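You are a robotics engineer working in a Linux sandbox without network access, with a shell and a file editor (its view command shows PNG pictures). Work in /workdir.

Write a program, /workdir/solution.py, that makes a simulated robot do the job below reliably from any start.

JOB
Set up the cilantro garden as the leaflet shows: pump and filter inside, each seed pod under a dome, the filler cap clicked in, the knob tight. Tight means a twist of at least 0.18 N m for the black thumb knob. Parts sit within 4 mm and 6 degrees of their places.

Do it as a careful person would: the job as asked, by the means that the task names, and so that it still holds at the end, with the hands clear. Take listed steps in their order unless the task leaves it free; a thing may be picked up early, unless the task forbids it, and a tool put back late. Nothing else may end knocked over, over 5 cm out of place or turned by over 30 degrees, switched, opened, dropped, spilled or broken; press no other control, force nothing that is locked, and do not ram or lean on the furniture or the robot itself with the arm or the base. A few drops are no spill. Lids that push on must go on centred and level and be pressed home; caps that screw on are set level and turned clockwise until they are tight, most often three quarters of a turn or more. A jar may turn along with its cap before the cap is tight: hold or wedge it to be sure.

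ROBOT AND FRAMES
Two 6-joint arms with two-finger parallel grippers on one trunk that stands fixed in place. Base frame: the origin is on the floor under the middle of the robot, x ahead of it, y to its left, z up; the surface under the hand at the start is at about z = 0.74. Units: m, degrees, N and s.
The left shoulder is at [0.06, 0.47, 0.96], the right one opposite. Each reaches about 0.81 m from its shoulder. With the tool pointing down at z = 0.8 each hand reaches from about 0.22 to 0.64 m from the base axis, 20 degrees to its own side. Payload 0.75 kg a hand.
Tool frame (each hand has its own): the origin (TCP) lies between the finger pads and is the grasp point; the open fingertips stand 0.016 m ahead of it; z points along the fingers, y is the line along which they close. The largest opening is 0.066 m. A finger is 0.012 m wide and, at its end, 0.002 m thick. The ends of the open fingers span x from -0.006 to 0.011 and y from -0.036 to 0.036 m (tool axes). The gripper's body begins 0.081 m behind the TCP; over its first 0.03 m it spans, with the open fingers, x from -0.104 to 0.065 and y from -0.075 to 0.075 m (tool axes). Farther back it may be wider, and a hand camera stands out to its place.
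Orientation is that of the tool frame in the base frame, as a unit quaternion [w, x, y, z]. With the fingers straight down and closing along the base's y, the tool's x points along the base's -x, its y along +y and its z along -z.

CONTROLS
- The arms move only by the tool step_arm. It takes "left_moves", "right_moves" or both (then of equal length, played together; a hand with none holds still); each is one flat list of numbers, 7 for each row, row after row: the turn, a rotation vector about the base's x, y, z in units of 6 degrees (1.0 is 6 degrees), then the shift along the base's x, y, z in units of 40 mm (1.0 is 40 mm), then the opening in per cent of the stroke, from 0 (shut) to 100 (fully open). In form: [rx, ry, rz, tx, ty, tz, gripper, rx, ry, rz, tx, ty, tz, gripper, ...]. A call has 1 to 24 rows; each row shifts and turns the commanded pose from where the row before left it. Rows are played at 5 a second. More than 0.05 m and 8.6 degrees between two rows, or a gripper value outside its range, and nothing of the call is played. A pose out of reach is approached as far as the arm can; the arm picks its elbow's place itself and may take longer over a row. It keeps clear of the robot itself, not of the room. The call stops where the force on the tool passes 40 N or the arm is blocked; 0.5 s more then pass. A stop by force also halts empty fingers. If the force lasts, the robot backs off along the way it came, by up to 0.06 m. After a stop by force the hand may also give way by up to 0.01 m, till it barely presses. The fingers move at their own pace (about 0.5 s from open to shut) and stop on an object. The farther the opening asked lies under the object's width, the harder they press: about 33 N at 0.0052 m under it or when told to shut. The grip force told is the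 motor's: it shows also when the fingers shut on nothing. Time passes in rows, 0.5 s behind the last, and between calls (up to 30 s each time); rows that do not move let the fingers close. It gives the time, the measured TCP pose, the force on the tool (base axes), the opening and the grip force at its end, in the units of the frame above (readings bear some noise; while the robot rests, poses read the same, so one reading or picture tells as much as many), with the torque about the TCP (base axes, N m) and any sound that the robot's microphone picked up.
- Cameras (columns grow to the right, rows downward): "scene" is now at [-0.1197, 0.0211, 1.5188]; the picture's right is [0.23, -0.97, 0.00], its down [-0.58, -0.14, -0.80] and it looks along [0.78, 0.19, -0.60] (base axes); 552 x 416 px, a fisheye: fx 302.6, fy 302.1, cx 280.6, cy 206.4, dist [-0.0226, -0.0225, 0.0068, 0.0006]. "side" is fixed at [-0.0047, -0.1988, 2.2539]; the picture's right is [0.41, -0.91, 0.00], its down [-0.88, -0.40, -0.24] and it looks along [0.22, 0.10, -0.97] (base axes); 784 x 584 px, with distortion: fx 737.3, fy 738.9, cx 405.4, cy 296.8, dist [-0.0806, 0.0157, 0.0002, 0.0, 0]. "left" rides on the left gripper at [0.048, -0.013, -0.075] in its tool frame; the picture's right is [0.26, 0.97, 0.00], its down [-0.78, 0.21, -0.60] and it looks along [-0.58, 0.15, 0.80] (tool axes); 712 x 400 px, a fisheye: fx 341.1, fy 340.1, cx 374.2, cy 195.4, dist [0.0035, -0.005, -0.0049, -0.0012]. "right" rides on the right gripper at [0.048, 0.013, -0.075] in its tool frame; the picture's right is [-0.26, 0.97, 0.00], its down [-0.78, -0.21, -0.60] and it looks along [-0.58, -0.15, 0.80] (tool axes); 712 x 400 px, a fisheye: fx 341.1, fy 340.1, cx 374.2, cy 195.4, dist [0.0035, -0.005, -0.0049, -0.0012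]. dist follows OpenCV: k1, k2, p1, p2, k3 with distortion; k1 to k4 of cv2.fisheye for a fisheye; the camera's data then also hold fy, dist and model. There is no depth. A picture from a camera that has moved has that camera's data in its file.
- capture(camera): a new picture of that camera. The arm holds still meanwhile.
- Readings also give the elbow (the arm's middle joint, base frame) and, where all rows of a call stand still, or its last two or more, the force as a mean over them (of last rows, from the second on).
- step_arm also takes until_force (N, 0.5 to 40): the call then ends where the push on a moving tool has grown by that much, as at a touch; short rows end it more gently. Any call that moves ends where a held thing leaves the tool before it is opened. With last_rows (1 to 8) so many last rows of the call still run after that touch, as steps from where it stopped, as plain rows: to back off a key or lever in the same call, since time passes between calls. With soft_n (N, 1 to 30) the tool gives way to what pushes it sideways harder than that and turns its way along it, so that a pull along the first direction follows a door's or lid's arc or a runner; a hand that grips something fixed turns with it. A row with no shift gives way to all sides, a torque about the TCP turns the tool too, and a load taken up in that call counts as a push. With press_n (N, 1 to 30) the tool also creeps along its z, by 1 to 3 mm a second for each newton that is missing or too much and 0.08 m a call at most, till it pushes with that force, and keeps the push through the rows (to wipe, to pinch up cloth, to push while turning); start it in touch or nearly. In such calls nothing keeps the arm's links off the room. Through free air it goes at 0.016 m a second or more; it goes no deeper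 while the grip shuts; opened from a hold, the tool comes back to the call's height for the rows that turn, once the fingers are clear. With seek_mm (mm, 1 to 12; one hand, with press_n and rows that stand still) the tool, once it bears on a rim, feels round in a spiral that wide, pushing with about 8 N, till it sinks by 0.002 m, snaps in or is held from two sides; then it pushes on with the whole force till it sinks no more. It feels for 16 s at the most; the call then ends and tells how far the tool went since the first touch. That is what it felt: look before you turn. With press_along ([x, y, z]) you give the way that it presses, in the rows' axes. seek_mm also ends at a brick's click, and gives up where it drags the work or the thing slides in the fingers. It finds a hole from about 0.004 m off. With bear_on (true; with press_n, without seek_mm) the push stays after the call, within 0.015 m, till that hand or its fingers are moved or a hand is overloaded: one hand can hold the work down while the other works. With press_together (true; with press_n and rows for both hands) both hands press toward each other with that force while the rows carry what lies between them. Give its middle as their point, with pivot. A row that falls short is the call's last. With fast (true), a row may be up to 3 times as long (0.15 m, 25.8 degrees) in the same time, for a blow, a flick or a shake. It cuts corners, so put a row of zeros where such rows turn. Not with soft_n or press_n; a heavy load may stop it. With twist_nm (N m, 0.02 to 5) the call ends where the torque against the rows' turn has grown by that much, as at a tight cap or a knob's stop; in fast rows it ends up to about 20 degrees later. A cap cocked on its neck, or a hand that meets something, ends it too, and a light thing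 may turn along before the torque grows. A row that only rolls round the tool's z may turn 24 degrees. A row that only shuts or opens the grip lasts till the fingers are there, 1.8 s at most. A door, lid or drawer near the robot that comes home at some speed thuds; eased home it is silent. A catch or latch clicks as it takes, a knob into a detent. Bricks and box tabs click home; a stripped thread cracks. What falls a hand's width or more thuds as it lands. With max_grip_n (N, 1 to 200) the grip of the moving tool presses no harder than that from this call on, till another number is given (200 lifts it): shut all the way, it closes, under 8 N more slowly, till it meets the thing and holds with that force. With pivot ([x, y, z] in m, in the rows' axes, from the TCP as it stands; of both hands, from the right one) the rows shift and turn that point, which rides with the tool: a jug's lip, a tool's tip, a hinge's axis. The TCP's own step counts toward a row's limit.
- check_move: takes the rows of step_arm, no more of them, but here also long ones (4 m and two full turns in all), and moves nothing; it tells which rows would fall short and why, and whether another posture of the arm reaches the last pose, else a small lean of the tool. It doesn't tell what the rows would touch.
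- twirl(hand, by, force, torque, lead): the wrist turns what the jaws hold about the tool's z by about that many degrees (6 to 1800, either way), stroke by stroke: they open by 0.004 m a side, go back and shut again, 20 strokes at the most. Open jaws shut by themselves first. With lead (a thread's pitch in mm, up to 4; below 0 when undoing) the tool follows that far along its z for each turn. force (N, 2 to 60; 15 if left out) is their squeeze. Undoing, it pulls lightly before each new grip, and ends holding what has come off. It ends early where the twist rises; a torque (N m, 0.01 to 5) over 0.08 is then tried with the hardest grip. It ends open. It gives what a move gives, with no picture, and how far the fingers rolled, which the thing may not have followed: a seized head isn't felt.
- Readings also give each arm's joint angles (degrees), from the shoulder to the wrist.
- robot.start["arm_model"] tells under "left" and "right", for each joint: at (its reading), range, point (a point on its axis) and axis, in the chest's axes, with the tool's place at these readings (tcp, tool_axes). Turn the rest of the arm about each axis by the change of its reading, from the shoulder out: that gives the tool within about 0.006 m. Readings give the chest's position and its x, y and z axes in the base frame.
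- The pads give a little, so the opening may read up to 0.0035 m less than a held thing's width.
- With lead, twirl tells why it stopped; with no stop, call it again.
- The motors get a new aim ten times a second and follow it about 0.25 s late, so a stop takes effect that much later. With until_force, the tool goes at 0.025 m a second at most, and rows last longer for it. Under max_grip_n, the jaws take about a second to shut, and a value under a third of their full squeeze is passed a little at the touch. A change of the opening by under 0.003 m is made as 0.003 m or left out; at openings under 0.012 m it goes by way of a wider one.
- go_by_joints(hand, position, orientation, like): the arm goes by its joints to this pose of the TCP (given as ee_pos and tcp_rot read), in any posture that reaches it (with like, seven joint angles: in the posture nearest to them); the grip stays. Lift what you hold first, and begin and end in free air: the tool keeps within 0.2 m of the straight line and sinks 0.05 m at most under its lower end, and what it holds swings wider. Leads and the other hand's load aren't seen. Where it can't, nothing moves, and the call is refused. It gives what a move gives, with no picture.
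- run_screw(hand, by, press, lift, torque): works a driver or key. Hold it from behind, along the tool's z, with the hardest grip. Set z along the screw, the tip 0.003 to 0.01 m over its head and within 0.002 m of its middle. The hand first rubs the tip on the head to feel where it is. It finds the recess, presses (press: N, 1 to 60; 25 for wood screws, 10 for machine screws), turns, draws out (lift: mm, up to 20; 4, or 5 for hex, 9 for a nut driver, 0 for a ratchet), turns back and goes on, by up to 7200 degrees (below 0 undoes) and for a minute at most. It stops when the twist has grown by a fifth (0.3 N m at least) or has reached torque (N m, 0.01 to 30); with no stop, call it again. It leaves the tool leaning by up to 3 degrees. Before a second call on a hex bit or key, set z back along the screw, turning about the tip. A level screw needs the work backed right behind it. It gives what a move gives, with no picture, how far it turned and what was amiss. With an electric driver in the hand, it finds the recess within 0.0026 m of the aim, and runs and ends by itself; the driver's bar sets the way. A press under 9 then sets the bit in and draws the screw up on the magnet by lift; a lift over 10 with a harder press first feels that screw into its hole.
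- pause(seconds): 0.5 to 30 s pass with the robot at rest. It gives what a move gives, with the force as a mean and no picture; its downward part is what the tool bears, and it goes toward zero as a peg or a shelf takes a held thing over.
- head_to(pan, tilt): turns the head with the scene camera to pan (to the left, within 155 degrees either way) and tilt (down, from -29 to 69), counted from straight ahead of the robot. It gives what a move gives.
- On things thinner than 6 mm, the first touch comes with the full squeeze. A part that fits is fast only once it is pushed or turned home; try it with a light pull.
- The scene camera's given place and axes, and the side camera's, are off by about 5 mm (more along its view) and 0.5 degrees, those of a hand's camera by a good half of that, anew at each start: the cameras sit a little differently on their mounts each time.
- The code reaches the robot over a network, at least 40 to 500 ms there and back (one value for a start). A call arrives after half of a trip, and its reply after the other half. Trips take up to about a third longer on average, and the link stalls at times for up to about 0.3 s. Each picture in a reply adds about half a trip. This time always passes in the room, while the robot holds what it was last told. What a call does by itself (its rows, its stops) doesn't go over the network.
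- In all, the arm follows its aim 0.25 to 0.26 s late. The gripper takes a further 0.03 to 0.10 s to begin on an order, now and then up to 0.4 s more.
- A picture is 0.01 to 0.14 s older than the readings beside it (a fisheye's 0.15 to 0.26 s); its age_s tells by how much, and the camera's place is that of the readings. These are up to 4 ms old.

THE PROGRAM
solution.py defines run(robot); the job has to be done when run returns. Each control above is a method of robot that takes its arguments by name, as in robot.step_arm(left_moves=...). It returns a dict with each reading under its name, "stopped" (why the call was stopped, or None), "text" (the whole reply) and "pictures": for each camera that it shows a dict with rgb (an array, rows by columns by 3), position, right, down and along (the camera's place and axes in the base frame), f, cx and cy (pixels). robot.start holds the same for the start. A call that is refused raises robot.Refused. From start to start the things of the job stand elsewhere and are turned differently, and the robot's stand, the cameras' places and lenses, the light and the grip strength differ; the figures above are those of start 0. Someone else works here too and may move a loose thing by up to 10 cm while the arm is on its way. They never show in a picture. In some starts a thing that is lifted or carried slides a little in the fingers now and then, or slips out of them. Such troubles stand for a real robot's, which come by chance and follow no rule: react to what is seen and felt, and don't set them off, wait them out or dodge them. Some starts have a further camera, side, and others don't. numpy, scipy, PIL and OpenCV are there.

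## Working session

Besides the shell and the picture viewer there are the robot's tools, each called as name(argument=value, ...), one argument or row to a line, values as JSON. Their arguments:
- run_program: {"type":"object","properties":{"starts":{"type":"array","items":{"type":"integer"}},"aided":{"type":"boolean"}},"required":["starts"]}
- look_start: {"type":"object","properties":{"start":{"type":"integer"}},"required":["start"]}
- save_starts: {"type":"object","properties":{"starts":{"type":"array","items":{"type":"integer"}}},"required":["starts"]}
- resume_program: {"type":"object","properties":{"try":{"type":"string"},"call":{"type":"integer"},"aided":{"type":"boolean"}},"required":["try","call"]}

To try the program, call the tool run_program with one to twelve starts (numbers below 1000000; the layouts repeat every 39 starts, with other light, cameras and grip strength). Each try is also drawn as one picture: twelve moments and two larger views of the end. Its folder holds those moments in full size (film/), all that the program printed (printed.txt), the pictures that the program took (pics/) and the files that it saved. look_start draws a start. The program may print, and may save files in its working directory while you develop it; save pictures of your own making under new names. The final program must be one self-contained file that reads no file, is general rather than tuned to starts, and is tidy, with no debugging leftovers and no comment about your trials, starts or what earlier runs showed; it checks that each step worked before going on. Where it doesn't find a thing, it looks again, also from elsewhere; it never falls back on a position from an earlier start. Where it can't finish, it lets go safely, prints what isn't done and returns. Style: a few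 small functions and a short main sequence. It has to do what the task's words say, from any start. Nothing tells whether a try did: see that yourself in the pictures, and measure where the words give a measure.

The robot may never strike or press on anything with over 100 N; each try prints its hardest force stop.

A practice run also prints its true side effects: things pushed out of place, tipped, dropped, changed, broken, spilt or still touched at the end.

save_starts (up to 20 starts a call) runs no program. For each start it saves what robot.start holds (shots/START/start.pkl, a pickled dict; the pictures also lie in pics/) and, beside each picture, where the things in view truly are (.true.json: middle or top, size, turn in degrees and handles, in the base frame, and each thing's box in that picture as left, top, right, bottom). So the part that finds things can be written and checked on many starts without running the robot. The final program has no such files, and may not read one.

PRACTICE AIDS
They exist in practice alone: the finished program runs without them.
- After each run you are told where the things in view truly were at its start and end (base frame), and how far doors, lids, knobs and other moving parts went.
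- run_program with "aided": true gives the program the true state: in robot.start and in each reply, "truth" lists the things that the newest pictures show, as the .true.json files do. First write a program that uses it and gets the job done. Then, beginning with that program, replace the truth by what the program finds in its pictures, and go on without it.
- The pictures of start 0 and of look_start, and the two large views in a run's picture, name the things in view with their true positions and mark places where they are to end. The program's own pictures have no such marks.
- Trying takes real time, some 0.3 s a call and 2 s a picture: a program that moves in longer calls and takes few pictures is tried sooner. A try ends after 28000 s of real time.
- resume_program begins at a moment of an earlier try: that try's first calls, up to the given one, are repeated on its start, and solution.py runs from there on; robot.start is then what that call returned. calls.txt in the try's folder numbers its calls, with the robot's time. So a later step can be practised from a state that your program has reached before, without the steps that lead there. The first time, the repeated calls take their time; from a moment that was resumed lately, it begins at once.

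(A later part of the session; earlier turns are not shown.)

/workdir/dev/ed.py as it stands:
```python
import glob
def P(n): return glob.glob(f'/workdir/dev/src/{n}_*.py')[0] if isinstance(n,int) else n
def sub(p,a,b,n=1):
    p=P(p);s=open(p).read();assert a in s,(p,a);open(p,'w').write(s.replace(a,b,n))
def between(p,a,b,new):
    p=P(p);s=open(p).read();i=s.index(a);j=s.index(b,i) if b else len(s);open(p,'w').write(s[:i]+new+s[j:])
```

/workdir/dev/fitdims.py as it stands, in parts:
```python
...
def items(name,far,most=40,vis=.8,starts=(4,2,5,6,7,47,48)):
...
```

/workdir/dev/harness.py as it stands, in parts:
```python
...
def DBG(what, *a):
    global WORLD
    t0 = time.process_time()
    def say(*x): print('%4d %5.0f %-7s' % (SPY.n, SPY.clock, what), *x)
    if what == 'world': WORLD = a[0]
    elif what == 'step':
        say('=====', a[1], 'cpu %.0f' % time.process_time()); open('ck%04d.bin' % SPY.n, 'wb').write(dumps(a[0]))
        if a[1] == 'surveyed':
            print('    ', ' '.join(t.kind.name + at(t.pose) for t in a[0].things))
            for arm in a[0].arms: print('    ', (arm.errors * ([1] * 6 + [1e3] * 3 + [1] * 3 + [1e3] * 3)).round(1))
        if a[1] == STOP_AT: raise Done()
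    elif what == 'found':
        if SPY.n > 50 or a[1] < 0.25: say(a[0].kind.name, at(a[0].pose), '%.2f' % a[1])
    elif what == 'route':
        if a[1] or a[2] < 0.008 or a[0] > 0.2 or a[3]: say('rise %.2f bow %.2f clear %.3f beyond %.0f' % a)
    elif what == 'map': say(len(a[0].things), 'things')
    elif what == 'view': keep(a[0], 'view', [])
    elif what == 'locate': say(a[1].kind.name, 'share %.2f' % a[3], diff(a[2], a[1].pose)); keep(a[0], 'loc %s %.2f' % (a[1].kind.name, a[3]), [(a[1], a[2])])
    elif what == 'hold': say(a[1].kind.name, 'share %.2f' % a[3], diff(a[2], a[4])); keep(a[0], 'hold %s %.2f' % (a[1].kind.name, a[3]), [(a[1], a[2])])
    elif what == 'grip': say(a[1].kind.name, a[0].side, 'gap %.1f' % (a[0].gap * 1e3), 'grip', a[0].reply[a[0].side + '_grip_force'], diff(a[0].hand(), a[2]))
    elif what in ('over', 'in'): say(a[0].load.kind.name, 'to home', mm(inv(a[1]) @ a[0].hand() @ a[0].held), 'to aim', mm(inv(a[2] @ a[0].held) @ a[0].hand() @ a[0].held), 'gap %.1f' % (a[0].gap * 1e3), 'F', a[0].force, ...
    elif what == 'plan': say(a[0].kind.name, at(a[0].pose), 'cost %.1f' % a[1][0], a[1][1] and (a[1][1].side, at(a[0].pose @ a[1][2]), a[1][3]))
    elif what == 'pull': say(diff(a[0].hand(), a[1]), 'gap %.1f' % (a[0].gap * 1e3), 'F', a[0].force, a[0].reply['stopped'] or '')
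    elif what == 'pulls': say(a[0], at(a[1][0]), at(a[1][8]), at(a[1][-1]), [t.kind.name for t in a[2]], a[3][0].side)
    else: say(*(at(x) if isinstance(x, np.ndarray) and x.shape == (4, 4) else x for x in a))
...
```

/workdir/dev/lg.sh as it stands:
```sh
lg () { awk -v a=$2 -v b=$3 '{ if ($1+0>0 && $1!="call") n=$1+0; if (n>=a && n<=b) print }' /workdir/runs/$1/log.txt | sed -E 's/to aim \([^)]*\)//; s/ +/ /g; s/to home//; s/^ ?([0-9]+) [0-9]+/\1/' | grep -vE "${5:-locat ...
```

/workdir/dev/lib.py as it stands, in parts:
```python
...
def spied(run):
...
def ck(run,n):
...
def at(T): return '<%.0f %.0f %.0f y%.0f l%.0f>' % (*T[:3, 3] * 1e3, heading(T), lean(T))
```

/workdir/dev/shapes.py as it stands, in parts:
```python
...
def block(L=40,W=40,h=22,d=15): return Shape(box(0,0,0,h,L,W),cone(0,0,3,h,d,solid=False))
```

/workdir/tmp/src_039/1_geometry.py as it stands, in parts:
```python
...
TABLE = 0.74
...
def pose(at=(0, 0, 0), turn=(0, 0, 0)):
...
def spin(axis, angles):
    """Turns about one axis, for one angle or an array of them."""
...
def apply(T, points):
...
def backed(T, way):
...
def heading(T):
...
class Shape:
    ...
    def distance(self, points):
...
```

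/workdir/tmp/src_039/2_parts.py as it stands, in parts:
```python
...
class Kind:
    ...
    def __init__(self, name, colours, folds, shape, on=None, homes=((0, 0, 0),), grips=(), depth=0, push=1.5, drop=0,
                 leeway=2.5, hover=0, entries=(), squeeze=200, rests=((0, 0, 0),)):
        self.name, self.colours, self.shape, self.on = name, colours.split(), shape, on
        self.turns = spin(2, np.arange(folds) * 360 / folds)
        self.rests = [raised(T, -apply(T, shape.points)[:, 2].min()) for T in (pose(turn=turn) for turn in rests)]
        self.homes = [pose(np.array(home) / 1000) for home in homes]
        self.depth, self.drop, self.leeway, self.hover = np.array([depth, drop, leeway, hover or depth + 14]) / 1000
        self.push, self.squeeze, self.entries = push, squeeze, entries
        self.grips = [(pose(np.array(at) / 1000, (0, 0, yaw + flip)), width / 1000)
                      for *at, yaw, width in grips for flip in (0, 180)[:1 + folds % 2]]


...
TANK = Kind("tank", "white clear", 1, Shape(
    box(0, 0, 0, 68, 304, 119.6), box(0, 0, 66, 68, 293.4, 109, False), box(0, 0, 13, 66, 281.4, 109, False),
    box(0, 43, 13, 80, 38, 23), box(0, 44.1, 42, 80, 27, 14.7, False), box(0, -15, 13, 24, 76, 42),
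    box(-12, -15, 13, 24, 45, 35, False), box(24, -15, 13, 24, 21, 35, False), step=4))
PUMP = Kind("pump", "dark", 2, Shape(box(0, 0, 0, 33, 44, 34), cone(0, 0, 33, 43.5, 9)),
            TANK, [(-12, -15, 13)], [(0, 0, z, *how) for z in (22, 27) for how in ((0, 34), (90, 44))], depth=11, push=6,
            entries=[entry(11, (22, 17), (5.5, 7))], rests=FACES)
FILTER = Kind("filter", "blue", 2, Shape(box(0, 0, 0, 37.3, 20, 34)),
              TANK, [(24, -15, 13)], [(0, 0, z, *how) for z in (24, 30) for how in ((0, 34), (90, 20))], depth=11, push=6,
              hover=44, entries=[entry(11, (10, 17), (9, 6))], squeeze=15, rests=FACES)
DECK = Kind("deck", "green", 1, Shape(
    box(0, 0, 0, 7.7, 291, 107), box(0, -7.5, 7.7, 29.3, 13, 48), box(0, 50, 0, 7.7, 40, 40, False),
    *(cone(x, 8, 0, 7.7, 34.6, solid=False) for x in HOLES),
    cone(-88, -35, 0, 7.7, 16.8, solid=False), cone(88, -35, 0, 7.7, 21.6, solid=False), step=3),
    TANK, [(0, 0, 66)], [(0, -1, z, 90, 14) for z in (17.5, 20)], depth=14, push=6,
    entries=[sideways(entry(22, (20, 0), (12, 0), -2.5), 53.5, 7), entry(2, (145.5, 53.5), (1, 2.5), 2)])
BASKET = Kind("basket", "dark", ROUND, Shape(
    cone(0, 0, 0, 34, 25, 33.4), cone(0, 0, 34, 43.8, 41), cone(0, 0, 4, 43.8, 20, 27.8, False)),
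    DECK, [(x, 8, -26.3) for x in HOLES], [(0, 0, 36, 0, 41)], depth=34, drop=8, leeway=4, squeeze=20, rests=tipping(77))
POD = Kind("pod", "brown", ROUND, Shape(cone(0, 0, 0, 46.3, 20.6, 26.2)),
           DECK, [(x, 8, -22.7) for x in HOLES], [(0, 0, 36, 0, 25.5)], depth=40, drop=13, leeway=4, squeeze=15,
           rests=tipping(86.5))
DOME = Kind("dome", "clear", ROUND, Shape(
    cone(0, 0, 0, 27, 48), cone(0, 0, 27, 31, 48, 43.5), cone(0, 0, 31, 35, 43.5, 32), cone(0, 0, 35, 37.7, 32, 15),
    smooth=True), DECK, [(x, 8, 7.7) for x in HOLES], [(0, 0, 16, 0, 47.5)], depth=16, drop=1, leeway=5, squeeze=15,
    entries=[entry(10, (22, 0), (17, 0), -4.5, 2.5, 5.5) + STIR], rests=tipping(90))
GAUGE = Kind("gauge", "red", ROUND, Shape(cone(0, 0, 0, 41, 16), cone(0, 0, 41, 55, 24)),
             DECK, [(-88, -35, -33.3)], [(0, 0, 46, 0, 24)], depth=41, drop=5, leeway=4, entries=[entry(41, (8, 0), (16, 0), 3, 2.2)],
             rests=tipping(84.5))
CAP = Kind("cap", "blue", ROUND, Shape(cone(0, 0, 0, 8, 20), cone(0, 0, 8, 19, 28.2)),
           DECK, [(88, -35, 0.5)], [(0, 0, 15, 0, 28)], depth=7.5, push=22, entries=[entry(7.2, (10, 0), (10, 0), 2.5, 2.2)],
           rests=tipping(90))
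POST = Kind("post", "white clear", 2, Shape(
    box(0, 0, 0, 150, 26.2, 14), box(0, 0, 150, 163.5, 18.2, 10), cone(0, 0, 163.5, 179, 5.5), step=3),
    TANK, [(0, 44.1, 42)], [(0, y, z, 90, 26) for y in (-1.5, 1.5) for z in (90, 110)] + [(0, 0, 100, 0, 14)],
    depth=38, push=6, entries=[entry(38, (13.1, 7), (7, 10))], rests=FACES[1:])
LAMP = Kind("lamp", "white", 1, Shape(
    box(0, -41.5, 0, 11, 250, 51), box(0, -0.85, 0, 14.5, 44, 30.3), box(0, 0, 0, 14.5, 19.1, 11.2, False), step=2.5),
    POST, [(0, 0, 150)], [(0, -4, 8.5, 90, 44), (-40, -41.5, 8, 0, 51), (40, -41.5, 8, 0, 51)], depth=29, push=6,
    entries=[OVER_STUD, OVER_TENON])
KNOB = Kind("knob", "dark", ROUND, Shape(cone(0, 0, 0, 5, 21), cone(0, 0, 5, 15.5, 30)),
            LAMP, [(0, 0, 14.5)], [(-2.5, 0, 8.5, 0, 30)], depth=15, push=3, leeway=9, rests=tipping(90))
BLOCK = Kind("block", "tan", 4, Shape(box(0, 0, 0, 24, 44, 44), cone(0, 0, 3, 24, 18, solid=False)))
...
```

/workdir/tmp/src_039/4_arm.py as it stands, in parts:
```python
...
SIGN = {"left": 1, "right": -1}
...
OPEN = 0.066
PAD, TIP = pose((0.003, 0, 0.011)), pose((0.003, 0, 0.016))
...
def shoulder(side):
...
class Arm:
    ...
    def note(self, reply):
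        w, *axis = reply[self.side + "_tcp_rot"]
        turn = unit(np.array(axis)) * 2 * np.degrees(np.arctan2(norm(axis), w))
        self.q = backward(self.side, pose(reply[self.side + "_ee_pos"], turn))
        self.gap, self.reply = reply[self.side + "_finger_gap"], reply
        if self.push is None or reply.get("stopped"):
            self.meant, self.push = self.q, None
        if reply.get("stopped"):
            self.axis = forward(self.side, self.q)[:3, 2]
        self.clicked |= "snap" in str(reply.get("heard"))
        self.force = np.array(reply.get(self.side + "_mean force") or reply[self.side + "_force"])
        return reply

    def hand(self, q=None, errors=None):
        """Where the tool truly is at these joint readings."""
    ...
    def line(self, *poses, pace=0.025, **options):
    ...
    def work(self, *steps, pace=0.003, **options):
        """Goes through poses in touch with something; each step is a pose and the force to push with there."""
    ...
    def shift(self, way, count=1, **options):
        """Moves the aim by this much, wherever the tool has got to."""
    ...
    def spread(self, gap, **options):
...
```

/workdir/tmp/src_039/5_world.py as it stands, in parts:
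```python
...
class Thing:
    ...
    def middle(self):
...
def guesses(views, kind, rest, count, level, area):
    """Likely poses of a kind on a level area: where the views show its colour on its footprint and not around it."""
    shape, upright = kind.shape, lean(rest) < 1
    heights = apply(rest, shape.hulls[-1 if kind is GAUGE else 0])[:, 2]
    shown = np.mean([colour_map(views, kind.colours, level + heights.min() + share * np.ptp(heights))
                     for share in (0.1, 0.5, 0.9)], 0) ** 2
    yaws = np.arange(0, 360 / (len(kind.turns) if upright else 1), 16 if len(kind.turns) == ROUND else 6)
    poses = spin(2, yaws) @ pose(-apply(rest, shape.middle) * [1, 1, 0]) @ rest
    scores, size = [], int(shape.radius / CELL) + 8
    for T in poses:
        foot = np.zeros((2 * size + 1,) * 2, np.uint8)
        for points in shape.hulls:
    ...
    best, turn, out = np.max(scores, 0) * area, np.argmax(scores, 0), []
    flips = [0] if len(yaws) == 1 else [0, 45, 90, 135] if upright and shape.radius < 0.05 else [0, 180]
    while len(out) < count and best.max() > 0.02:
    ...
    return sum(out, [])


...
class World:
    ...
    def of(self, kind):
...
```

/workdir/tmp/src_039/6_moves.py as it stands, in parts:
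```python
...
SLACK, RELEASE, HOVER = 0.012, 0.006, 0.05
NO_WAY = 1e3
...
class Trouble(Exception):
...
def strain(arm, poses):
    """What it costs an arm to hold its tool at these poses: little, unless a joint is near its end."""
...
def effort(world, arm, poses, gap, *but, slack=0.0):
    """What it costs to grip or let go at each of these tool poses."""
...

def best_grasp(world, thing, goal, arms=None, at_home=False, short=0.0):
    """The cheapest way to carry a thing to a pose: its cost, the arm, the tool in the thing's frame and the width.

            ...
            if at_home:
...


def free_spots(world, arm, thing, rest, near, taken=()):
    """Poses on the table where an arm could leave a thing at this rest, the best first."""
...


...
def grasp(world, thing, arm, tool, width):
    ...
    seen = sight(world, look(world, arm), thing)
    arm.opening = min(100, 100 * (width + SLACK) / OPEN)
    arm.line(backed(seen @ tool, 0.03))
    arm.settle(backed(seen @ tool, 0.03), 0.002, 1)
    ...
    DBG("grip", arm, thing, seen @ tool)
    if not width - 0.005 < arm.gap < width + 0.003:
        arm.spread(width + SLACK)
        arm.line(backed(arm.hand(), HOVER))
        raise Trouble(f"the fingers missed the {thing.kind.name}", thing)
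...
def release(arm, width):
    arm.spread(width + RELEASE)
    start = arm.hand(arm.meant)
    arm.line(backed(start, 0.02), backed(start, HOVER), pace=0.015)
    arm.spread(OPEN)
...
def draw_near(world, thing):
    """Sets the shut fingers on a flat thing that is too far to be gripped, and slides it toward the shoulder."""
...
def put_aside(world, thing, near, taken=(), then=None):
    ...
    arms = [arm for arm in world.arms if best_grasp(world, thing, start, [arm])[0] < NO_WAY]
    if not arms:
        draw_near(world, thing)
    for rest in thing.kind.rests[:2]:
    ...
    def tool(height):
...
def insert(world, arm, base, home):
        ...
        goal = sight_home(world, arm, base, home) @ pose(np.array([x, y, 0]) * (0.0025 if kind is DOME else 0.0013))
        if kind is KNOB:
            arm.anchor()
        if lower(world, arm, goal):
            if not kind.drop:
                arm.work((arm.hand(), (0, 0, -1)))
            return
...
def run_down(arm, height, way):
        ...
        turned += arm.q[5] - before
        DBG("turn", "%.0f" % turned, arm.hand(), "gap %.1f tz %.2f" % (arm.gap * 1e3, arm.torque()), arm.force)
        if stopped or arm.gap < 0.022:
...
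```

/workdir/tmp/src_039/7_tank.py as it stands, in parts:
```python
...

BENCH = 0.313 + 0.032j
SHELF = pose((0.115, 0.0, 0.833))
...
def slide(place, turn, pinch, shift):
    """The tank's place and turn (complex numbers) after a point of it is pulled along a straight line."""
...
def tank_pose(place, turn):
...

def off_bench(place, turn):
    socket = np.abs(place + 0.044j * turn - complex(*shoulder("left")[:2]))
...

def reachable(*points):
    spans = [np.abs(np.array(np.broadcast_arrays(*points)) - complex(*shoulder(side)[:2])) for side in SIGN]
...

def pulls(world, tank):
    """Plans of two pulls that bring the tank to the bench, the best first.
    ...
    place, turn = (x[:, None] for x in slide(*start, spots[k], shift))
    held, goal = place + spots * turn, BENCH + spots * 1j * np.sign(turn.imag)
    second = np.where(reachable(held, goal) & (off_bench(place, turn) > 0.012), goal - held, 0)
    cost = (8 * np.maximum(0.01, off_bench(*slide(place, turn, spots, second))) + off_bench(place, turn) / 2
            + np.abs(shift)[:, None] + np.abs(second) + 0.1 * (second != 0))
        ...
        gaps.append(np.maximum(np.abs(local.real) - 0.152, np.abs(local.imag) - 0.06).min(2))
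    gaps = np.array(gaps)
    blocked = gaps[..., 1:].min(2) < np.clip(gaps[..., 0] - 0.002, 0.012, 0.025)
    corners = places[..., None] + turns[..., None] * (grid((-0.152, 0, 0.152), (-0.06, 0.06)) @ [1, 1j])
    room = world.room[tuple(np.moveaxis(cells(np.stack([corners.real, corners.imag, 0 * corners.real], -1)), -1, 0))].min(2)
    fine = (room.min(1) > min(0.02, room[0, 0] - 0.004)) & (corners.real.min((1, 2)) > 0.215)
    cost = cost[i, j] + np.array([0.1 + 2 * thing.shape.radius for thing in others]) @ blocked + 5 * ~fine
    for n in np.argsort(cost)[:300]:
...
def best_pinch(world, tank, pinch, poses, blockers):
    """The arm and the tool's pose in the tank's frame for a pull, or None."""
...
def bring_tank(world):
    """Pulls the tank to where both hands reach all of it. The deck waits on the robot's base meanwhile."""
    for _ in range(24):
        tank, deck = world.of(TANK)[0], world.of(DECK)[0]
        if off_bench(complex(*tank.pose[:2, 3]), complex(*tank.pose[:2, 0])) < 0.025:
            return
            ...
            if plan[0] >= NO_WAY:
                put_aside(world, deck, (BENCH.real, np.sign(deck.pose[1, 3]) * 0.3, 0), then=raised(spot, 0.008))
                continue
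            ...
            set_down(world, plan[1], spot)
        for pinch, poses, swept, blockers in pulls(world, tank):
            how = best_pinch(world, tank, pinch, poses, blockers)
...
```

View /workdir/tmp/m.png

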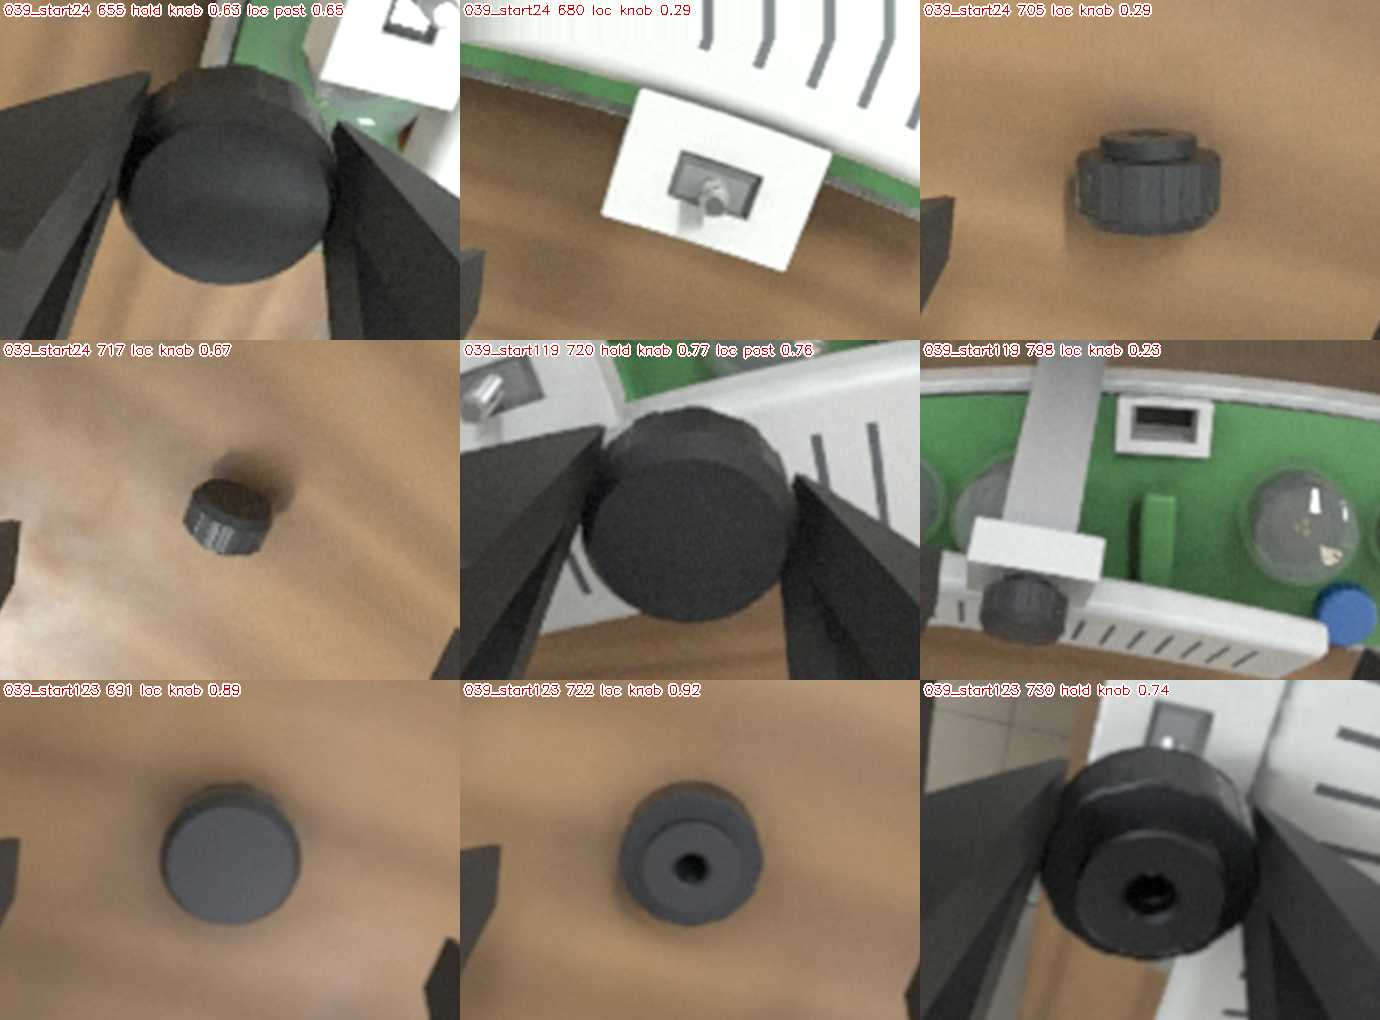

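```bash
cd /workdir/dev; . ~/.env; cat > sp.py <<'E'
from lib import *
import re
run,a,b=sys.argv[1],int(sys.argv[2]),int(sys.argv[3]);side=(sys.argv+['left'])[4]
S=spied(run+'/')
for n in range(a,b+1):
    r=S[n]
    if side+'_ee_pos' in r: print(n,r['head'].split()[1],re.sub(r"step_arm |_moves'|[{}']","",r['head'].split(' ',4)[4])[:26],np.round(np.array(r[side+'_ee_pos'])*1e3,1),'j6 %.0f'%r[side+'_joint angles'][6],'F',r[side+'_force'],'tz',r[side+'_torque'][2],'gap %.1f'%(r[side+'_finger_gap']*1e3),r[side+'_grip_force'],*[x[:30] for x in re.findall(r'(?:heard|stopped)[^|]*',r['text'])])
E
python sp.py 039_start119 784 795; echo; python sp.py 039_start24 658 668; echo; python sp.py 038_start22 709 714;  python sp.py 038_start22 729 734
```

```text
784 1329.9 left: 3 [267.4  29.9 969. ] j6 144 F [-1.3, 2.5, 0.1] tz -0.03 gap 61.9 0.0
785 1331.1 left: 3 [268.   28.6 968.5] j6 144 F [1.2, 0.1, 1.4] tz -0.05 gap 61.9 0.1
786 1332.3 left: 3 [268.2  28.8 966.3] j6 144 F [0.3, -1.5, 0.8] tz -0.02 gap 61.9 0.0
787 1333.7 left: 1 [268.5  28.8 965.6] j6 144 F [1.1, -2.4, 4.8] tz -0.06 gap 27.4 26.4
788 1334.5 left: 1 [268.6  28.1 965.4] j6 144 F [1.3, -2.2, 8.1] tz -0.03 gap 27.4 25.8
789 1341.9 left: 24, twist_nm: 0.15 [265.5  27.6 965.1] j6 -19 F [-3.5, 2.6, 2.7] tz 0.11 gap 27.4 25.6
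790 1345.1 left: 19, twist_nm: 0.15 [267.   28.4 964.4] j6 -91 F [0.3, -0.3, 2.4] tz -0.06 gap 27.4 25.8 stopped in row 12 (left hand):
791 1346.0 left: 1 [266.9  28.2 964.4] j6 -91 F [0.8, -0.7, 0.1] tz 0.04 gap 36.2 0.0
792 1348.0 left: 7 [ 266.3   28.5 1007.8] j6 -91 F [0.0, -0.2, -2.1] tz -0.05 gap 36.2 0.1
793 1349.0 left: 1 [ 266.3   28.1 1008.6] j6 -91 F [0.3, -1.9, -0.1] tz -0.04 gap 66.0 0.1 heard: thud
794 1354.7 left: 23 [ 273.1   26.9 1013.3] j6 59 F [-2.1, 5.3, -1.6] tz -0.02 gap 66.0 0.1
795 1355.5 go_by_joints hand: left, p [ 273.4   26.  1014.1] j6 60 F [0.5, 0.8, -0.9] tz -0.01 gap 66.0 0.0

658 1387.2 left: 1 [347.6  35.1 989.3] j6 146 F [2.9, -4.9, 1.4] tz 0.06 gap 27.7 21.0
659 1388.5 left: 1 [345.   36.4 978. ] j6 146 F [1.4, -2.0, 0.5] tz -0.06 gap 27.7 20.4
660 1389.8 left: 1 [344.9  34.5 981.8] j6 146 F [-2.9, 5.7, -1.3] tz -0.03 gap 27.7 20.7
661 1392.5 left: 8 [347.1  34.7 969.7] j6 146 F [0.5, -2.6, 1.7] tz 0.05 gap 27.7 21.2
662 1394.5 left: 4 [347.9  34.4 971.4] j6 146 F [0.0, 0.8, -1.8] tz 0.02 gap 27.7 20.7
663 1400.3 left: 24, twist_nm: 0.15 [349.4  34.  975.6] j6 -19 F [-0.5, 1.3, -1.1] tz 0.05 gap 27.7 20.6
664 1405.3 left: 19, twist_nm: 0.15 [349.9  34.3 976.6] j6 -150 F [-1.9, 1.3, -1.3] tz 0.06 gap 27.7 21.5
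665 1406.6 left: 1 [349.6  34.8 978.4] j6 -150 F [-1.4, 2.5, -2.3] tz 0.05 gap 27.7 21.1
666 1408.0 left: 1 [350.6  33.6 980.4] j6 -150 F [2.0, -2.2, 0.5] tz 0.01 gap 61.6 0.0 heard: thud
667 1412.1 left: 15 [350.2  34.9 979.9] j6 144 F [-0.5, 0.6, -1.0] tz -0.03 gap 61.6 0.0
668 1413.8 left: 3 [351.2  33.1 976.8] j6 144 F [1.6, -3.9, 0.7] tz -0.02 gap 61.6 0.2

709 1262.8 left: 1 [343.9  22.5 965.1] j6 145 F [-0.7, 0.4, -0.2] tz -0.05 gap 28.2 32.6
710 1263.7 left: 1 [344.   22.4 965. ] j6 145 F [1.7, -2.5, 6.6] tz -0.02 gap 28.2 33.2
711 1268.1 left: 24, twist_nm: 0.15 [345.3  21.2 964.8] j6 46 F [1.0, -2.0, 1.7] tz -0.18 gap 28.2 33.2 stopped in row 15 (left hand):
712 1269.2 left: 1 [344.1  21.3 964.8] j6 46 F [0.5, 0.3, -0.3] tz -0.03 gap 36.2 0.0
713 1271.1 left: 6 [ 342.9   19.1 1005.5] j6 46 F [-3.1, 4.7, -1.8] tz -0.04 gap 36.2 0.1
714 1272.1 left: 1 [ 343.    18.7 1005.4] j6 47 F [-2.3, 4.4, -1.9] tz -0.09 gap 66.0 0.0
729 1287.6 left: 1 [347.9  20.7 962.3] j6 47 F [3.3, -3.5, 0.5] tz 0.4 gap 28.8 32.7
730 1288.4 left: 1 [347.8  20.8 962.4] j6 47 F [3.2, -1.3, 0.4] tz 0.11 gap 28.8 33.2
731 1289.3 left: 1 [345.8  21.4 962.4] j6 47 F [-1.3, 2.2, -2.6] tz 0.07 gap 28.8 32.8
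732 1290.4 left: 1 [344.6  21.4 966.8] j6 47 F [-0.8, 2.1, -2.5] tz -0.03 gap 35.8 0.1
733 1292.5 left: 7 [ 345.7   18.8 1009.6] j6 47 F [-2.7, 6.1, -1.3] tz -0.04 gap 35.8 0.0
734 1293.5 left: 1 [ 345.8   18.2 1009.6] j6 47 F [-2.8, 5.9, -2.5] tz -0.02 gap 65.8 0.1
```

```bash
cd /workdir/dev; . ~/.env; . lg.sh; grep -m1 -A1 surveyed ../runs/039_start23/log.txt | tail -1; lg 039_start23 48 66 130 | head; echo; lg 039_start26 100 272 130 'locate (deck|tank)|route|hold|over| in |map|step' | head -40; python sh.py 039_start23 62 039_start26:2 s=1.3 k=2 raw=1 2>&1 | tail -1; ls ../runs/039_start23/v00* | tail -12 | tr '\n' ' '
```

```text
     deck<231 -114 740 y-89 l0> tank<430 -166 740 y-91 l0> lamp<548 84 740 y148 l0> post<388 218 747 y2 l90> gauge<533 284 740 y-1 l0> cap<329 13 740 y-0 l0> filter<225 255 740 y73 l0> basket<465 -424 740 y-0 l0> basket<609 -191 740 y0 l0> basket<390 -448 740 y-0 l0> knob<251 120 740 y-0 l0> pump<344 271 740 y-115 l0> basket<436 -536 740 y-1 l0> pod<302 -411 740 y-0 l0> pod<291 -299 740 y-0 l0> pod<514 -654 740 y-0 l0> pod<541 -228 740 y0 l0> dome<319 -593 740 y0 l0> dome<572 -298 740 y0 l0> dome<527 -540 740 y0 l0> dome<272 -505 740 y1 l0> block<298 201 740 y90 l0>
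48 found gauge <528 289 740 y-0 l0> 0.24
48 found pod <531 -657 740 y0 l0> 0.14
48 step ===== surveyed cpu 71
 deck<231 -114 740 y-89 l0> tank<430 -166 740 y-91 l0> lamp<548 84 740 y148 l0> post<388 218 747 y2 l90> gauge<533 284 740 y-1 l0>
 [ 0.2 -0.4 0.2 -1.1 -1. -2.9 0. 0.9 0.2 -0. -0. -0.1 0.1 1.4 -0.5]
 [-0.5 0.2 -0. 1.3 -0.2 0.6 -0.1 0.5 0.4 0.2 0.1 0. 0.3 -1.3 2.3]
48 map 22 things
48 step ===== pump cpu 71
48 plan deck <231 -114 740 y-89 l0> cost 2.6 ('right', '<227 -114 771 y1 l180>', 0.014)
56 grip deck right gap 13.6 grip 21.8 [-0.9 -0.1 0.1 | -0.3 0.2 -0.0]

101 pull [2.2 1.7 -1.0 | 0.5 -0.1 -1.1] gap 11.8 F [ 2.4 -1.9 -3.5] 
107 plan pump <244 265 740 y76 l0> cost 0.7 ('left', '<241 266 773 y-14 l180>', 0.044)
111 locate pump share 0.65 [-0.1 -0.8 -0.0 | 0.1 0.0 -0.5]
115 grip pump left gap 43.2 grip 33.0 [0.6 -0.4 -0.2 | -0.2 -0.0 0.1]
129 locate pump share 0.64 [0.3 -0.4 -1.6 | -0.7 -1.0 -1.1]
129 seat pump (0.3 0.5 -1.0 | 0.6 -0.7 -1.2) 1.1
129 plan filter <632 -8 740 y0 l0> cost 1000.0 None
129 draw filter 4.695992313609802 <621 -22 799 y-141 l135> right
134 locate filter share 0.75 [0.2 0.4 0.7 | -0.0 0.0 0.2]
137 pull [-11.6 -1.5 -15.7 | -1.6 1.8 0.4] gap 0.0 F [ 3.9 2.9 -2.8] 
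Trouble: the filter had to be drawn nearer
146 found filter <587 3 750 y1 l90> 0.60
150 found filter <589 2 750 y2 l90> 0.65
150 plan filter <588 3 750 y1 l90> cost 1000.0 None
150 draw filter 3.740362654912611 <590 20 782 y140 l140> left
153 locate filter share 0.90 [0.8 0.5 0.6 | -0.1 0.2 -0.4]
156 pull [-3.6 9.6 -14.0 | 1.3 1.8 0.5] gap 0.0 F [ 4.5 -3.1 -2.4] 
Trouble: the filter had to be drawn nearer
168 found filter <607 17 750 y-77 l90> 0.43
172 found filter <595 -2 750 y13 l90> 0.69
172 plan filter <594 -2 750 y12 l90> cost 1000.0 None
172 draw filter 4.1397255485718745 <596 15 782 y140 l140> left
175 locate filter share 0.77 [0.6 1.3 0.2 | -0.1 0.1 -1.1]
179 pull [-7.0 8.1 -13.6 | 1.2 1.5 0.1] gap 0.0 F [ 3.5 -3.6 -2.1] 
Trouble: the filter had to be drawn nearer
191 found filter <612 8 750 y-76 l90> 0.48
196 found filter <600 -11 750 y14 l90> 0.62
196 plan filter <600 -12 750 y14 l90> cost 1000.0 None
196 draw filter 4.220929587712605 <600 -15 782 y-140 l140> right
199 locate filter share 0.87 [0.6 0.3 0.3 | 0.0 0.2 0.1]
202 pull [-8.6 -5.7 -14.1 | -1.5 1.7 0.1] gap 0.0 F [ 2.9 4.1 -2.5] 
Trouble: the filter had to be drawn nearer
215 found filter <642 -1 750 y-167 l90> 0.66
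218 found filter <607 -9 750 y14 l90> 0.60
218 plan filter <606 -10 750 y14 l90> cost 1000.0 None
218 draw filter 4.616460419230492 <606 -13 781 y-140 l135> right
221 locate filter share 0.87 [0.8 0.1 0.2 | 0.0 0.1 0.2]
224 pull [-6.3 -5.7 -15.1 | -1.9 1.6 0.1] gap 0.0 F [ 3.4 3.8 -1.9] 
Trouble: the filter had to be drawn nearer
233 found filter <614 -7 750 y14 l90> 0.64
IndexError: list index out of range
../runs/039_start23/v0044.jpg ../runs/039_start23/v0047.jpg ../runs/039_start23/v0052.jpg ../runs/039_start23/v0060.jpg ../runs/039_start23/v0067.jpg ../runs/039_start23/v0070.jpg ../runs/039_start23/v0071.jpg ../runs/039_start23/v0072.jpg ../runs/039_start23/v0073.jpg ../runs/039_start23/v0074.jpg ../runs/039_start23/v0075.jpg ../runs/039_start23/v0076.jpg 
```

```bash
cd /workdir/dev; . ~/.env; python sh.py 039_start23 70 039_start26:2 s=1.3 k=2 raw=1 2>&1 | tail -1
cat > t14.py <<'E'
import lib
from lib import *
w=ck('039_start23',70);tank=w.of(TANK)[0]
for i,(pinch,poses,swept,blockers) in enumerate(pulls(w,tank)):
    if i%25==0:
        how=best_pinch(w,tank,pinch,poses,blockers);print(i,pinch,at(poses[-1]),at(swept[-1]),how and how[0].side,[(t.kind.name,round(best_grasp(w,t,t.pose)[0])) for t in blockers])
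E
python t14.py
```

```text
IndexError: list index out of range
0 ((0.1+0.0571j), 0) <324 27 740 y-89 l0> <317 34 740 y-88 l0> right [('post', 2), ('cap', 1), ('knob', 2), ('block', 1000)]
25 ((0.1+0.0571j), 0) <326 19 740 y-81 l0> <313 34 740 y-88 l0> right [('post', 2), ('cap', 1), ('knob', 2), ('block', 1000)]
50 ((0.1+0.0571j), 0) <333 9 740 y-86 l0> <313 32 740 y-90 l0> right [('post', 2), ('cap', 1), ('knob', 2), ('block', 1000)]
75 ((0.1+0.0571j), 0) <307 64 740 y-97 l0> <312 32 740 y-90 l0> right [('post', 2), ('cap', 1), ('knob', 2), ('block', 1000)]
100 ((0.055+0.0571j), 0) <281 -17 740 y-90 l0> <310 33 740 y-88 l0> right [('post', 2), ('cap', 1), ('knob', 2), ('block', 1000)]
125 ((0.1+0.0571j), 0) <337 -1 740 y-68 l0> <316 30 740 y-92 l0> right [('post', 2), ('cap', 1), ('knob', 2), ('block', 1000)]
150 ((-0.055-0.0571j), 0) <309 -33 740 y-93 l0> <310 32 740 y-91 l0> right [('post', 2), ('cap', 1), ('knob', 2), ('block', 1000)]
175 ((0.1+0.0571j), 0) <307 56 740 y-88 l0> <303 37 740 y-84 l0> right [('post', 2), ('cap', 1), ('knob', 2), ('block', 1000)]
200 ((-0.055-0.0571j), 0) <328 3 740 y-103 l0> <319 38 740 y-96 l0> right [('post', 2), ('cap', 1), ('knob', 2), ('block', 1000)]
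225 ((0.1+0.0571j), 0) <345 -11 740 y-62 l0> <306 32 740 y-87 l0> right [('post', 2), ('cap', 1), ('knob', 2), ('block', 1000)]
250 ((0.1+0.0571j), 0) <359 -38 740 y-100 l0> <313 32 740 y-90 l0> right [('post', 2), ('cap', 1), ('knob', 2), ('block', 1000)]
275 ((0.1+0.0571j), 0) <343 -2 740 y-115 l0> <306 29 740 y-94 l0> right [('post', 2), ('cap', 1), ('knob', 2), ('block', 1000)]
```

View /workdir/tmp/m.png

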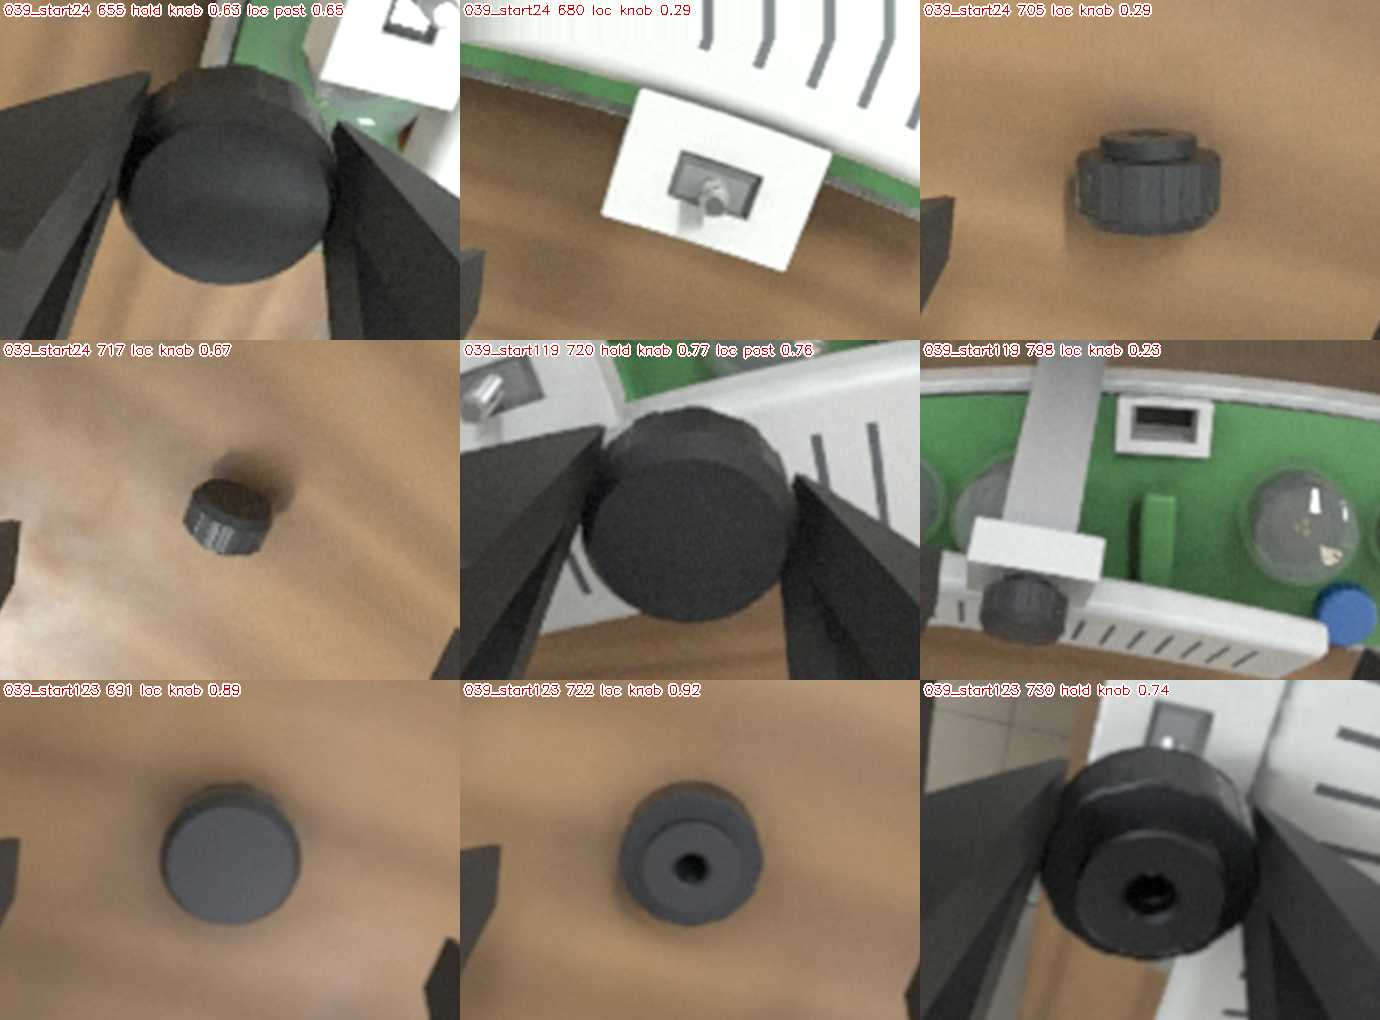

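```bash
cd /workdir/dev; . ~/.env; cat > t15.py <<'E'
from lib import *
import re,collections
L={}
for f in sorted(glob.glob('../runs/03[1679]_start*/ck0048.bin')):
    run=f[8:-11];st=int(run.split('start')[1])%39;L[st]=run
D=collections.defaultdict(list);W={}
for st,run in sorted(L.items()):
    try: w=ck(run+'/../'+run,48)
    except Exception as e: print(run,e);continue
    W[st]=run
    for t in w.things:
        m=t.middle();D[t.kind.name].append((min(norm((m-shoulder(s))[:2]) for s in SIGN),st,m[0],m[1],heading(t.pose)))
pickle.dump(W,open('../tmp/layouts.pkl','wb'));print(sorted(W))
for k,v in D.items():
    a=np.array(v);print(k,'x %.2f-%.2f y %.2f-%.2f'%(a[:,2].min(),a[:,2].max(),a[:,3].min(),a[:,3].max()),'far',' '.join('%.3f(%d)'%r[:2] for r in sorted(v)[::-1][:4]))
print('block',' '.join('%.0f,%.0f'%(r[2]*1e3,r[3]*1e3) for r in sorted(D['block'],key=lambda r:r[3])))
print('tank',' '.join('%.0f,%.0f,%.0f'%(r[2]*1e3,r[3]*1e3,r[4]) for r in sorted(D['tank'],key=lambda r:r[3])))
print('deck',' '.join('%.0f,%.0f,%.0f'%(r[2]*1e3,r[3]*1e3,r[4]) for r in sorted(D['deck'],key=lambda r:r[3])))
E
python t15.py
```

```text
[0, 1, 2, 3, 4, 5, 6, 7, 8, 9, 10, 11, 12, 13, 14, 15, 16, 17, 18, 19, 20, 21, 22, 23, 24, 25, 26]
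deck x 0.23-0.39 y -0.14-0.16 far 0.532(1) 0.512(26) 0.510(8) 0.503(24)
tank x 0.41-0.62 y -0.17-0.11 far 0.695(0) 0.688(1) 0.682(25) 0.677(3)
lamp x 0.44-0.72 y 0.08-0.46 far 0.698(22) 0.670(16) 0.667(24) 0.659(8)
post x 0.36-0.55 y 0.13-0.43 far 0.572(16) 0.473(23) 0.469(14) 0.453(0)
gauge x 0.22-0.71 y 0.08-0.52 far 0.705(6) 0.680(26) 0.609(4) 0.608(24)
cap x 0.24-0.62 y -0.08-0.55 far 0.678(7) 0.624(19) 0.579(2) 0.576(1)
filter x 0.20-0.63 y -0.01-0.60 far 0.735(26) 0.569(19) 0.563(25) 0.547(18)
basket x 0.23-0.68 y -0.65-0.15 far 0.744(13) 0.737(14) 0.698(21) 0.695(4)
knob x 0.23-0.62 y 0.06-0.59 far 0.559(8) 0.455(20) 0.444(7) 0.438(15)
pump x 0.24-0.66 y -0.07-0.51 far 0.723(19) 0.640(9) 0.601(5) 0.567(22)
pod x 0.21-0.69 y -0.65-0.15 far 0.753(24) 0.703(17) 0.701(1) 0.695(24)
dome x 0.22-0.69 y -0.62-0.04 far 0.740(21) 0.739(17) 0.713(16) 0.695(10)
block x 0.29-0.40 y 0.20-0.45 far 0.407(16) 0.378(14) 0.359(3) 0.359(23)
block 298,201 401,248 344,249 344,250 342,250 396,297 337,299 294,302 301,302 355,351 342,352 295,352 347,352 350,399 352,400 299,402 347,402 294,405 352,448 349,449 393,450 352,450 342,452 394,452 344,453 341,453 341,454
tank 433,-166,-91 550,-136,-89 452,-106,-93 619,-89,-171 456,-88,-85 410,-66,-88 597,-50,176 543,-34,-89 467,-17,-97 500,-5,-178 577,5,179 576,14,8 559,16,179 438,31,-90 456,32,-92 430,42,-88 499,44,3 480,55,-90 484,76,-90 591,81,97 477,82,-90 468,87,-95 612,87,87 539,92,-8 593,95,-142 607,96,17 516,113,-93
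deck 351,-135,-95 273,-126,-94 385,-115,-95 231,-114,-89 290,-104,-90 343,-78,-92 245,-75,-85 286,-69,-93 282,-27,-86 340,-18,-87 239,-15,-97 289,-12,-89 247,-9,-85 235,1,-86 301,21,-89 251,28,-95 291,36,-89 281,41,-87 327,44,75 308,52,76 336,54,-83 299,62,-102 304,82,-90 358,82,-90 330,90,-88 302,112,-89 342,163,-91
```

```bash
cd /workdir/dev; . ~/.env; python - <<'E'
from ed import *
between(6,'def best_grasp(','def free_spots','''def gape(kind, tool, width):
    """The opening with which the fingers go round a thing."""
    across = width if kind.is_long else np.ptp(kind.shape.points @ tool[:3, 1])
    return min(OPEN, across + SLACK)


def best_grasp(world, thing, goal, arms=None, at_home=False, short=0.0):
    """The cheapest way to carry a thing to a pose: its cost, the arm, the tool in the thing's frame and the width.

    A small thing that is hard to get at is gripped a little short, a box also askew, but not for the way to its home."""
    kind, best = thing.kind, (NO_WAY, None, None, None)
    leans = np.array([-10, 0, 10]) if kind is LAMP else np.arange(-130, 131, 5 if short else 10)
    skews = (0, 20, -20, 40, -40) if short and kind in (PUMP, FILTER) else (0,)
    for arm, (grip, width), skew in itertools.product(arms or world.arms, kind.grips, skews):
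        grip = grip @ pose(turn=skew * (thing.pose @ grip)[2, :3])
        tools = backed(kind.turns[:, None] @ grip @ spin(1, 180 - leans) @ inv(PAD), short)
        if strain(arm, thing.pose @ tools).min() < NO_WAY:
            pick = effort(world, arm, thing.pose @ tools, gape(kind, grip, width), slack=3 * short) + abs(skew) / 10
            place = effort(world, arm, goal @ tools, width + RELEASE, thing, slack=3 * short).min(0)
            if at_home:
                place[leans != 0 if kind is KNOB else tools[0, :, 2, 0] < -0.55] = NO_WAY
                place += NO_WAY * (kind is LAMP and grip[0, 3] != 0)
            cost = pick + place + 40 * np.abs(grip[:3, 3] - kind.shape.middle) @ [1, 1, 1 if kind is POST else 4] + 3e3 * short
            k = np.unravel_index(cost.argmin(), cost.shape)
            if cost[k] < best[0]:
                best = cost[k], arm, tools[k], width
    return best if best[1] or at_home or short or kind is LAMP else best_grasp(world, thing, goal, arms, short=0.003)


''')
sub(2,'''        self.turns = spin(2''','''        self.is_long = shape.radius > 0.05
        self.turns = spin(2''')
sub(6,'''    arm.opening = min(100, 100 * (width + SLACK) / OPEN)
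    arm.line(backed(seen @ tool, 0.03))''','''    opening = gape(thing.kind, tool, width)
    arm.opening = 100 * opening / OPEN
    arm.line(backed(seen @ tool, 0.03))''')
sub(6,'''    if not width - 0.005 < arm.gap < width + 0.003:
        arm.spread(width + SLACK)
''','''    if not width - 0.005 < arm.gap < max(width, opening - SLACK) + 0.003:
        arm.spread(opening)
''')
sub(6,'''    if not arms:
        draw_near(world, thing)''','''    if not arms and thing.kind.is_long:
        draw_near(world, thing)''')
sub(6,'''    arm.spread(width + RELEASE)
    start = arm.hand(arm.meant)''','''    start = arm.hand(arm.meant)
    arm.spread(OPEN if start[2, 3] > TABLE + 0.18 else max(width, arm.gap) + RELEASE)''')
sub(6,'''            if not kind.drop:
                arm.work((arm.hand(), (0, 0, -1)))''','''            if kind is KNOB:
                arm.shift((0, 0, 0.003))
            elif not kind.drop:
                arm.work((arm.hand(), (0, 0, -1)))''')
sub(5,'upright and shape.radius < 0.05','upright and not kind.is_long')
# bench
sub(7,'BENCH = 0.313 + 0.032j','BENCHES = 0.313 + 0.032j, 0.286 + 0.012j, 0.313 - 0.04j')
between(7,'def off_bench','def reachable','''def find_bench(world):
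    """The first of the places for the tank that leaves the block alone."""
    for bench in BENCHES:
        tank = Thing(TANK, tank_pose(bench, 1j))
        if all(tank.distance(apply(block.pose, BLOCK.shape.points)).min() > 0.01 for block in world.of(BLOCK)):
            break
    return bench


def off_bench(bench, place, turn):
    """How far the tank is from standing crosswise at the bench, with the post's socket in reach of the nearer arm."""
    socket = np.abs(place + 0.044j * turn - complex(*shoulder("left" if bench.imag > 0 else "right")[:2]))
    return np.abs(place - bench) + 0.12 * np.abs(turn.real) + 4 * np.maximum(0, socket - 0.532)


''')
s=open(P(7)).read()
s=s.replace('def pulls(world, tank):','def pulls(world, tank, bench):').replace('turn, BENCH + spots','turn, bench + spots').replace('off_bench(place, turn) >','off_bench(bench, place, turn) >').replace('off_bench(*slide(place, turn, spots, second))) + off_bench(place, turn) / 2','off_bench(bench, *slide(place, turn, spots, second))) + off_bench(bench, place, turn) / 2')
s=s.replace('''    for _ in range(24):
        tank, deck = world.of(TANK)[0], world.of(DECK)[0]
        if off_bench(complex''','''    for _ in range(24):
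        tank, deck, bench = world.of(TANK)[0], world.of(DECK)[0], find_bench(world)
        if off_bench(bench, complex''').replace('(BENCH.real, np','(bench.real, np').replace('in pulls(world, tank):','in pulls(world, tank, bench):')
s=s.replace('''    gaps = np.array(gaps)
    blocked = gaps[..., 1:].min(2) < np.clip(gaps[..., 0] - 0.002, 0.012, 0.025)
''','''    gaps, stays = np.array(gaps), np.array([thing.kind is BLOCK for thing in others])
    wanted = np.where(stays[:, None], np.minimum(gaps[..., 0] - 0.002, 0.006), np.clip(gaps[..., 0] - 0.002, 0.012, 0.025))
    blocked = gaps[..., 1:].min(2) < wanted
''').replace('np.array([0.1 + 2 * thing.shape.radius for thing in others]) @ blocked','(0.1 + 2 * np.array([thing.shape.radius for thing in others]) + 9 * stays) @ blocked')
open(P(7),'w').write(s)
E
grep -n "BENCH" src/*; cat > t16.py <<'E'
from lib import *
w=ck('039_start26',48);keep=[t for t in w.things]
for k in (PUMP,FILTER,BASKET,POD,DOME,GAUGE,CAP,KNOB):
  for rest in k.rests[:1+(k is FILTER)]:
    th=Thing(k,np.eye(4));w.things=[th];out=[]
    for yaw in ((0,45,90,135) if k in (PUMP,FILTER) else (0,)):
        for d in np.arange(.68,.79,.01):
            th.pose=pose(shoulder('left')*[1,1,0]+d*np.array([np.cos(.62),-np.sin(.62),0])+[0,0,TABLE],(0,0,yaw))@pose(-apply(rest,k.shape.middle)*[1,1,0])@rest
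            if best_grasp(w,th,th.pose,[w.arms[0]])[0]>=NO_WAY: break
        out.append('%.2f'%(d-.01))
    print(k.name,*out)
E
python t16.py; for f in ../runs/03[6789]_start*/log.txt; do grep -E ' in +knob' $f | sed -E 's/.*to home \(([^|]*)\|.*F \[(.*)\].*/\1 \2/' | awk '{printf "%s/%.0f ",$3,$6}' | cut -c1-40; done | tr '\n' ';'
```

```text
src/7_tank.py:3:BENCHES = 0.313 + 0.032j, 0.286 + 0.012j, 0.313 - 0.04j
src/7_tank.py:42:    for bench in BENCHES:
pump 0.74 0.74 0.74 0.74
filter 0.75 0.75 0.75 0.75
filter 0.71 0.71 0.71 0.68
basket 0.75
pod 0.75
dome 0.74
gauge 0.75
cap 0.74
knob 0.74
5.4/1 ;5.6/12 ;5.0/1 ;13.1/15 4.6/17 ;4.5/10 ;6.1/6 ;4.1/3 ;4.9/11 ;4.6/3 ;5.1/5 ;5.0/13 ;13.6/12 5.0/4 ;4.5/6 ;6.1/2 ;5.2/13 ;5.8/5 ;4.5/5 ;4.1/14 ;10.0/7 9.5/15 10.2/15 9.8/15 9.8/17 9.9/;5.0/2 ;4.7/12 ;5.1/13 ;6.6/2 ;4.7/9 ;3.6/7 ;5.5/3 ;
```

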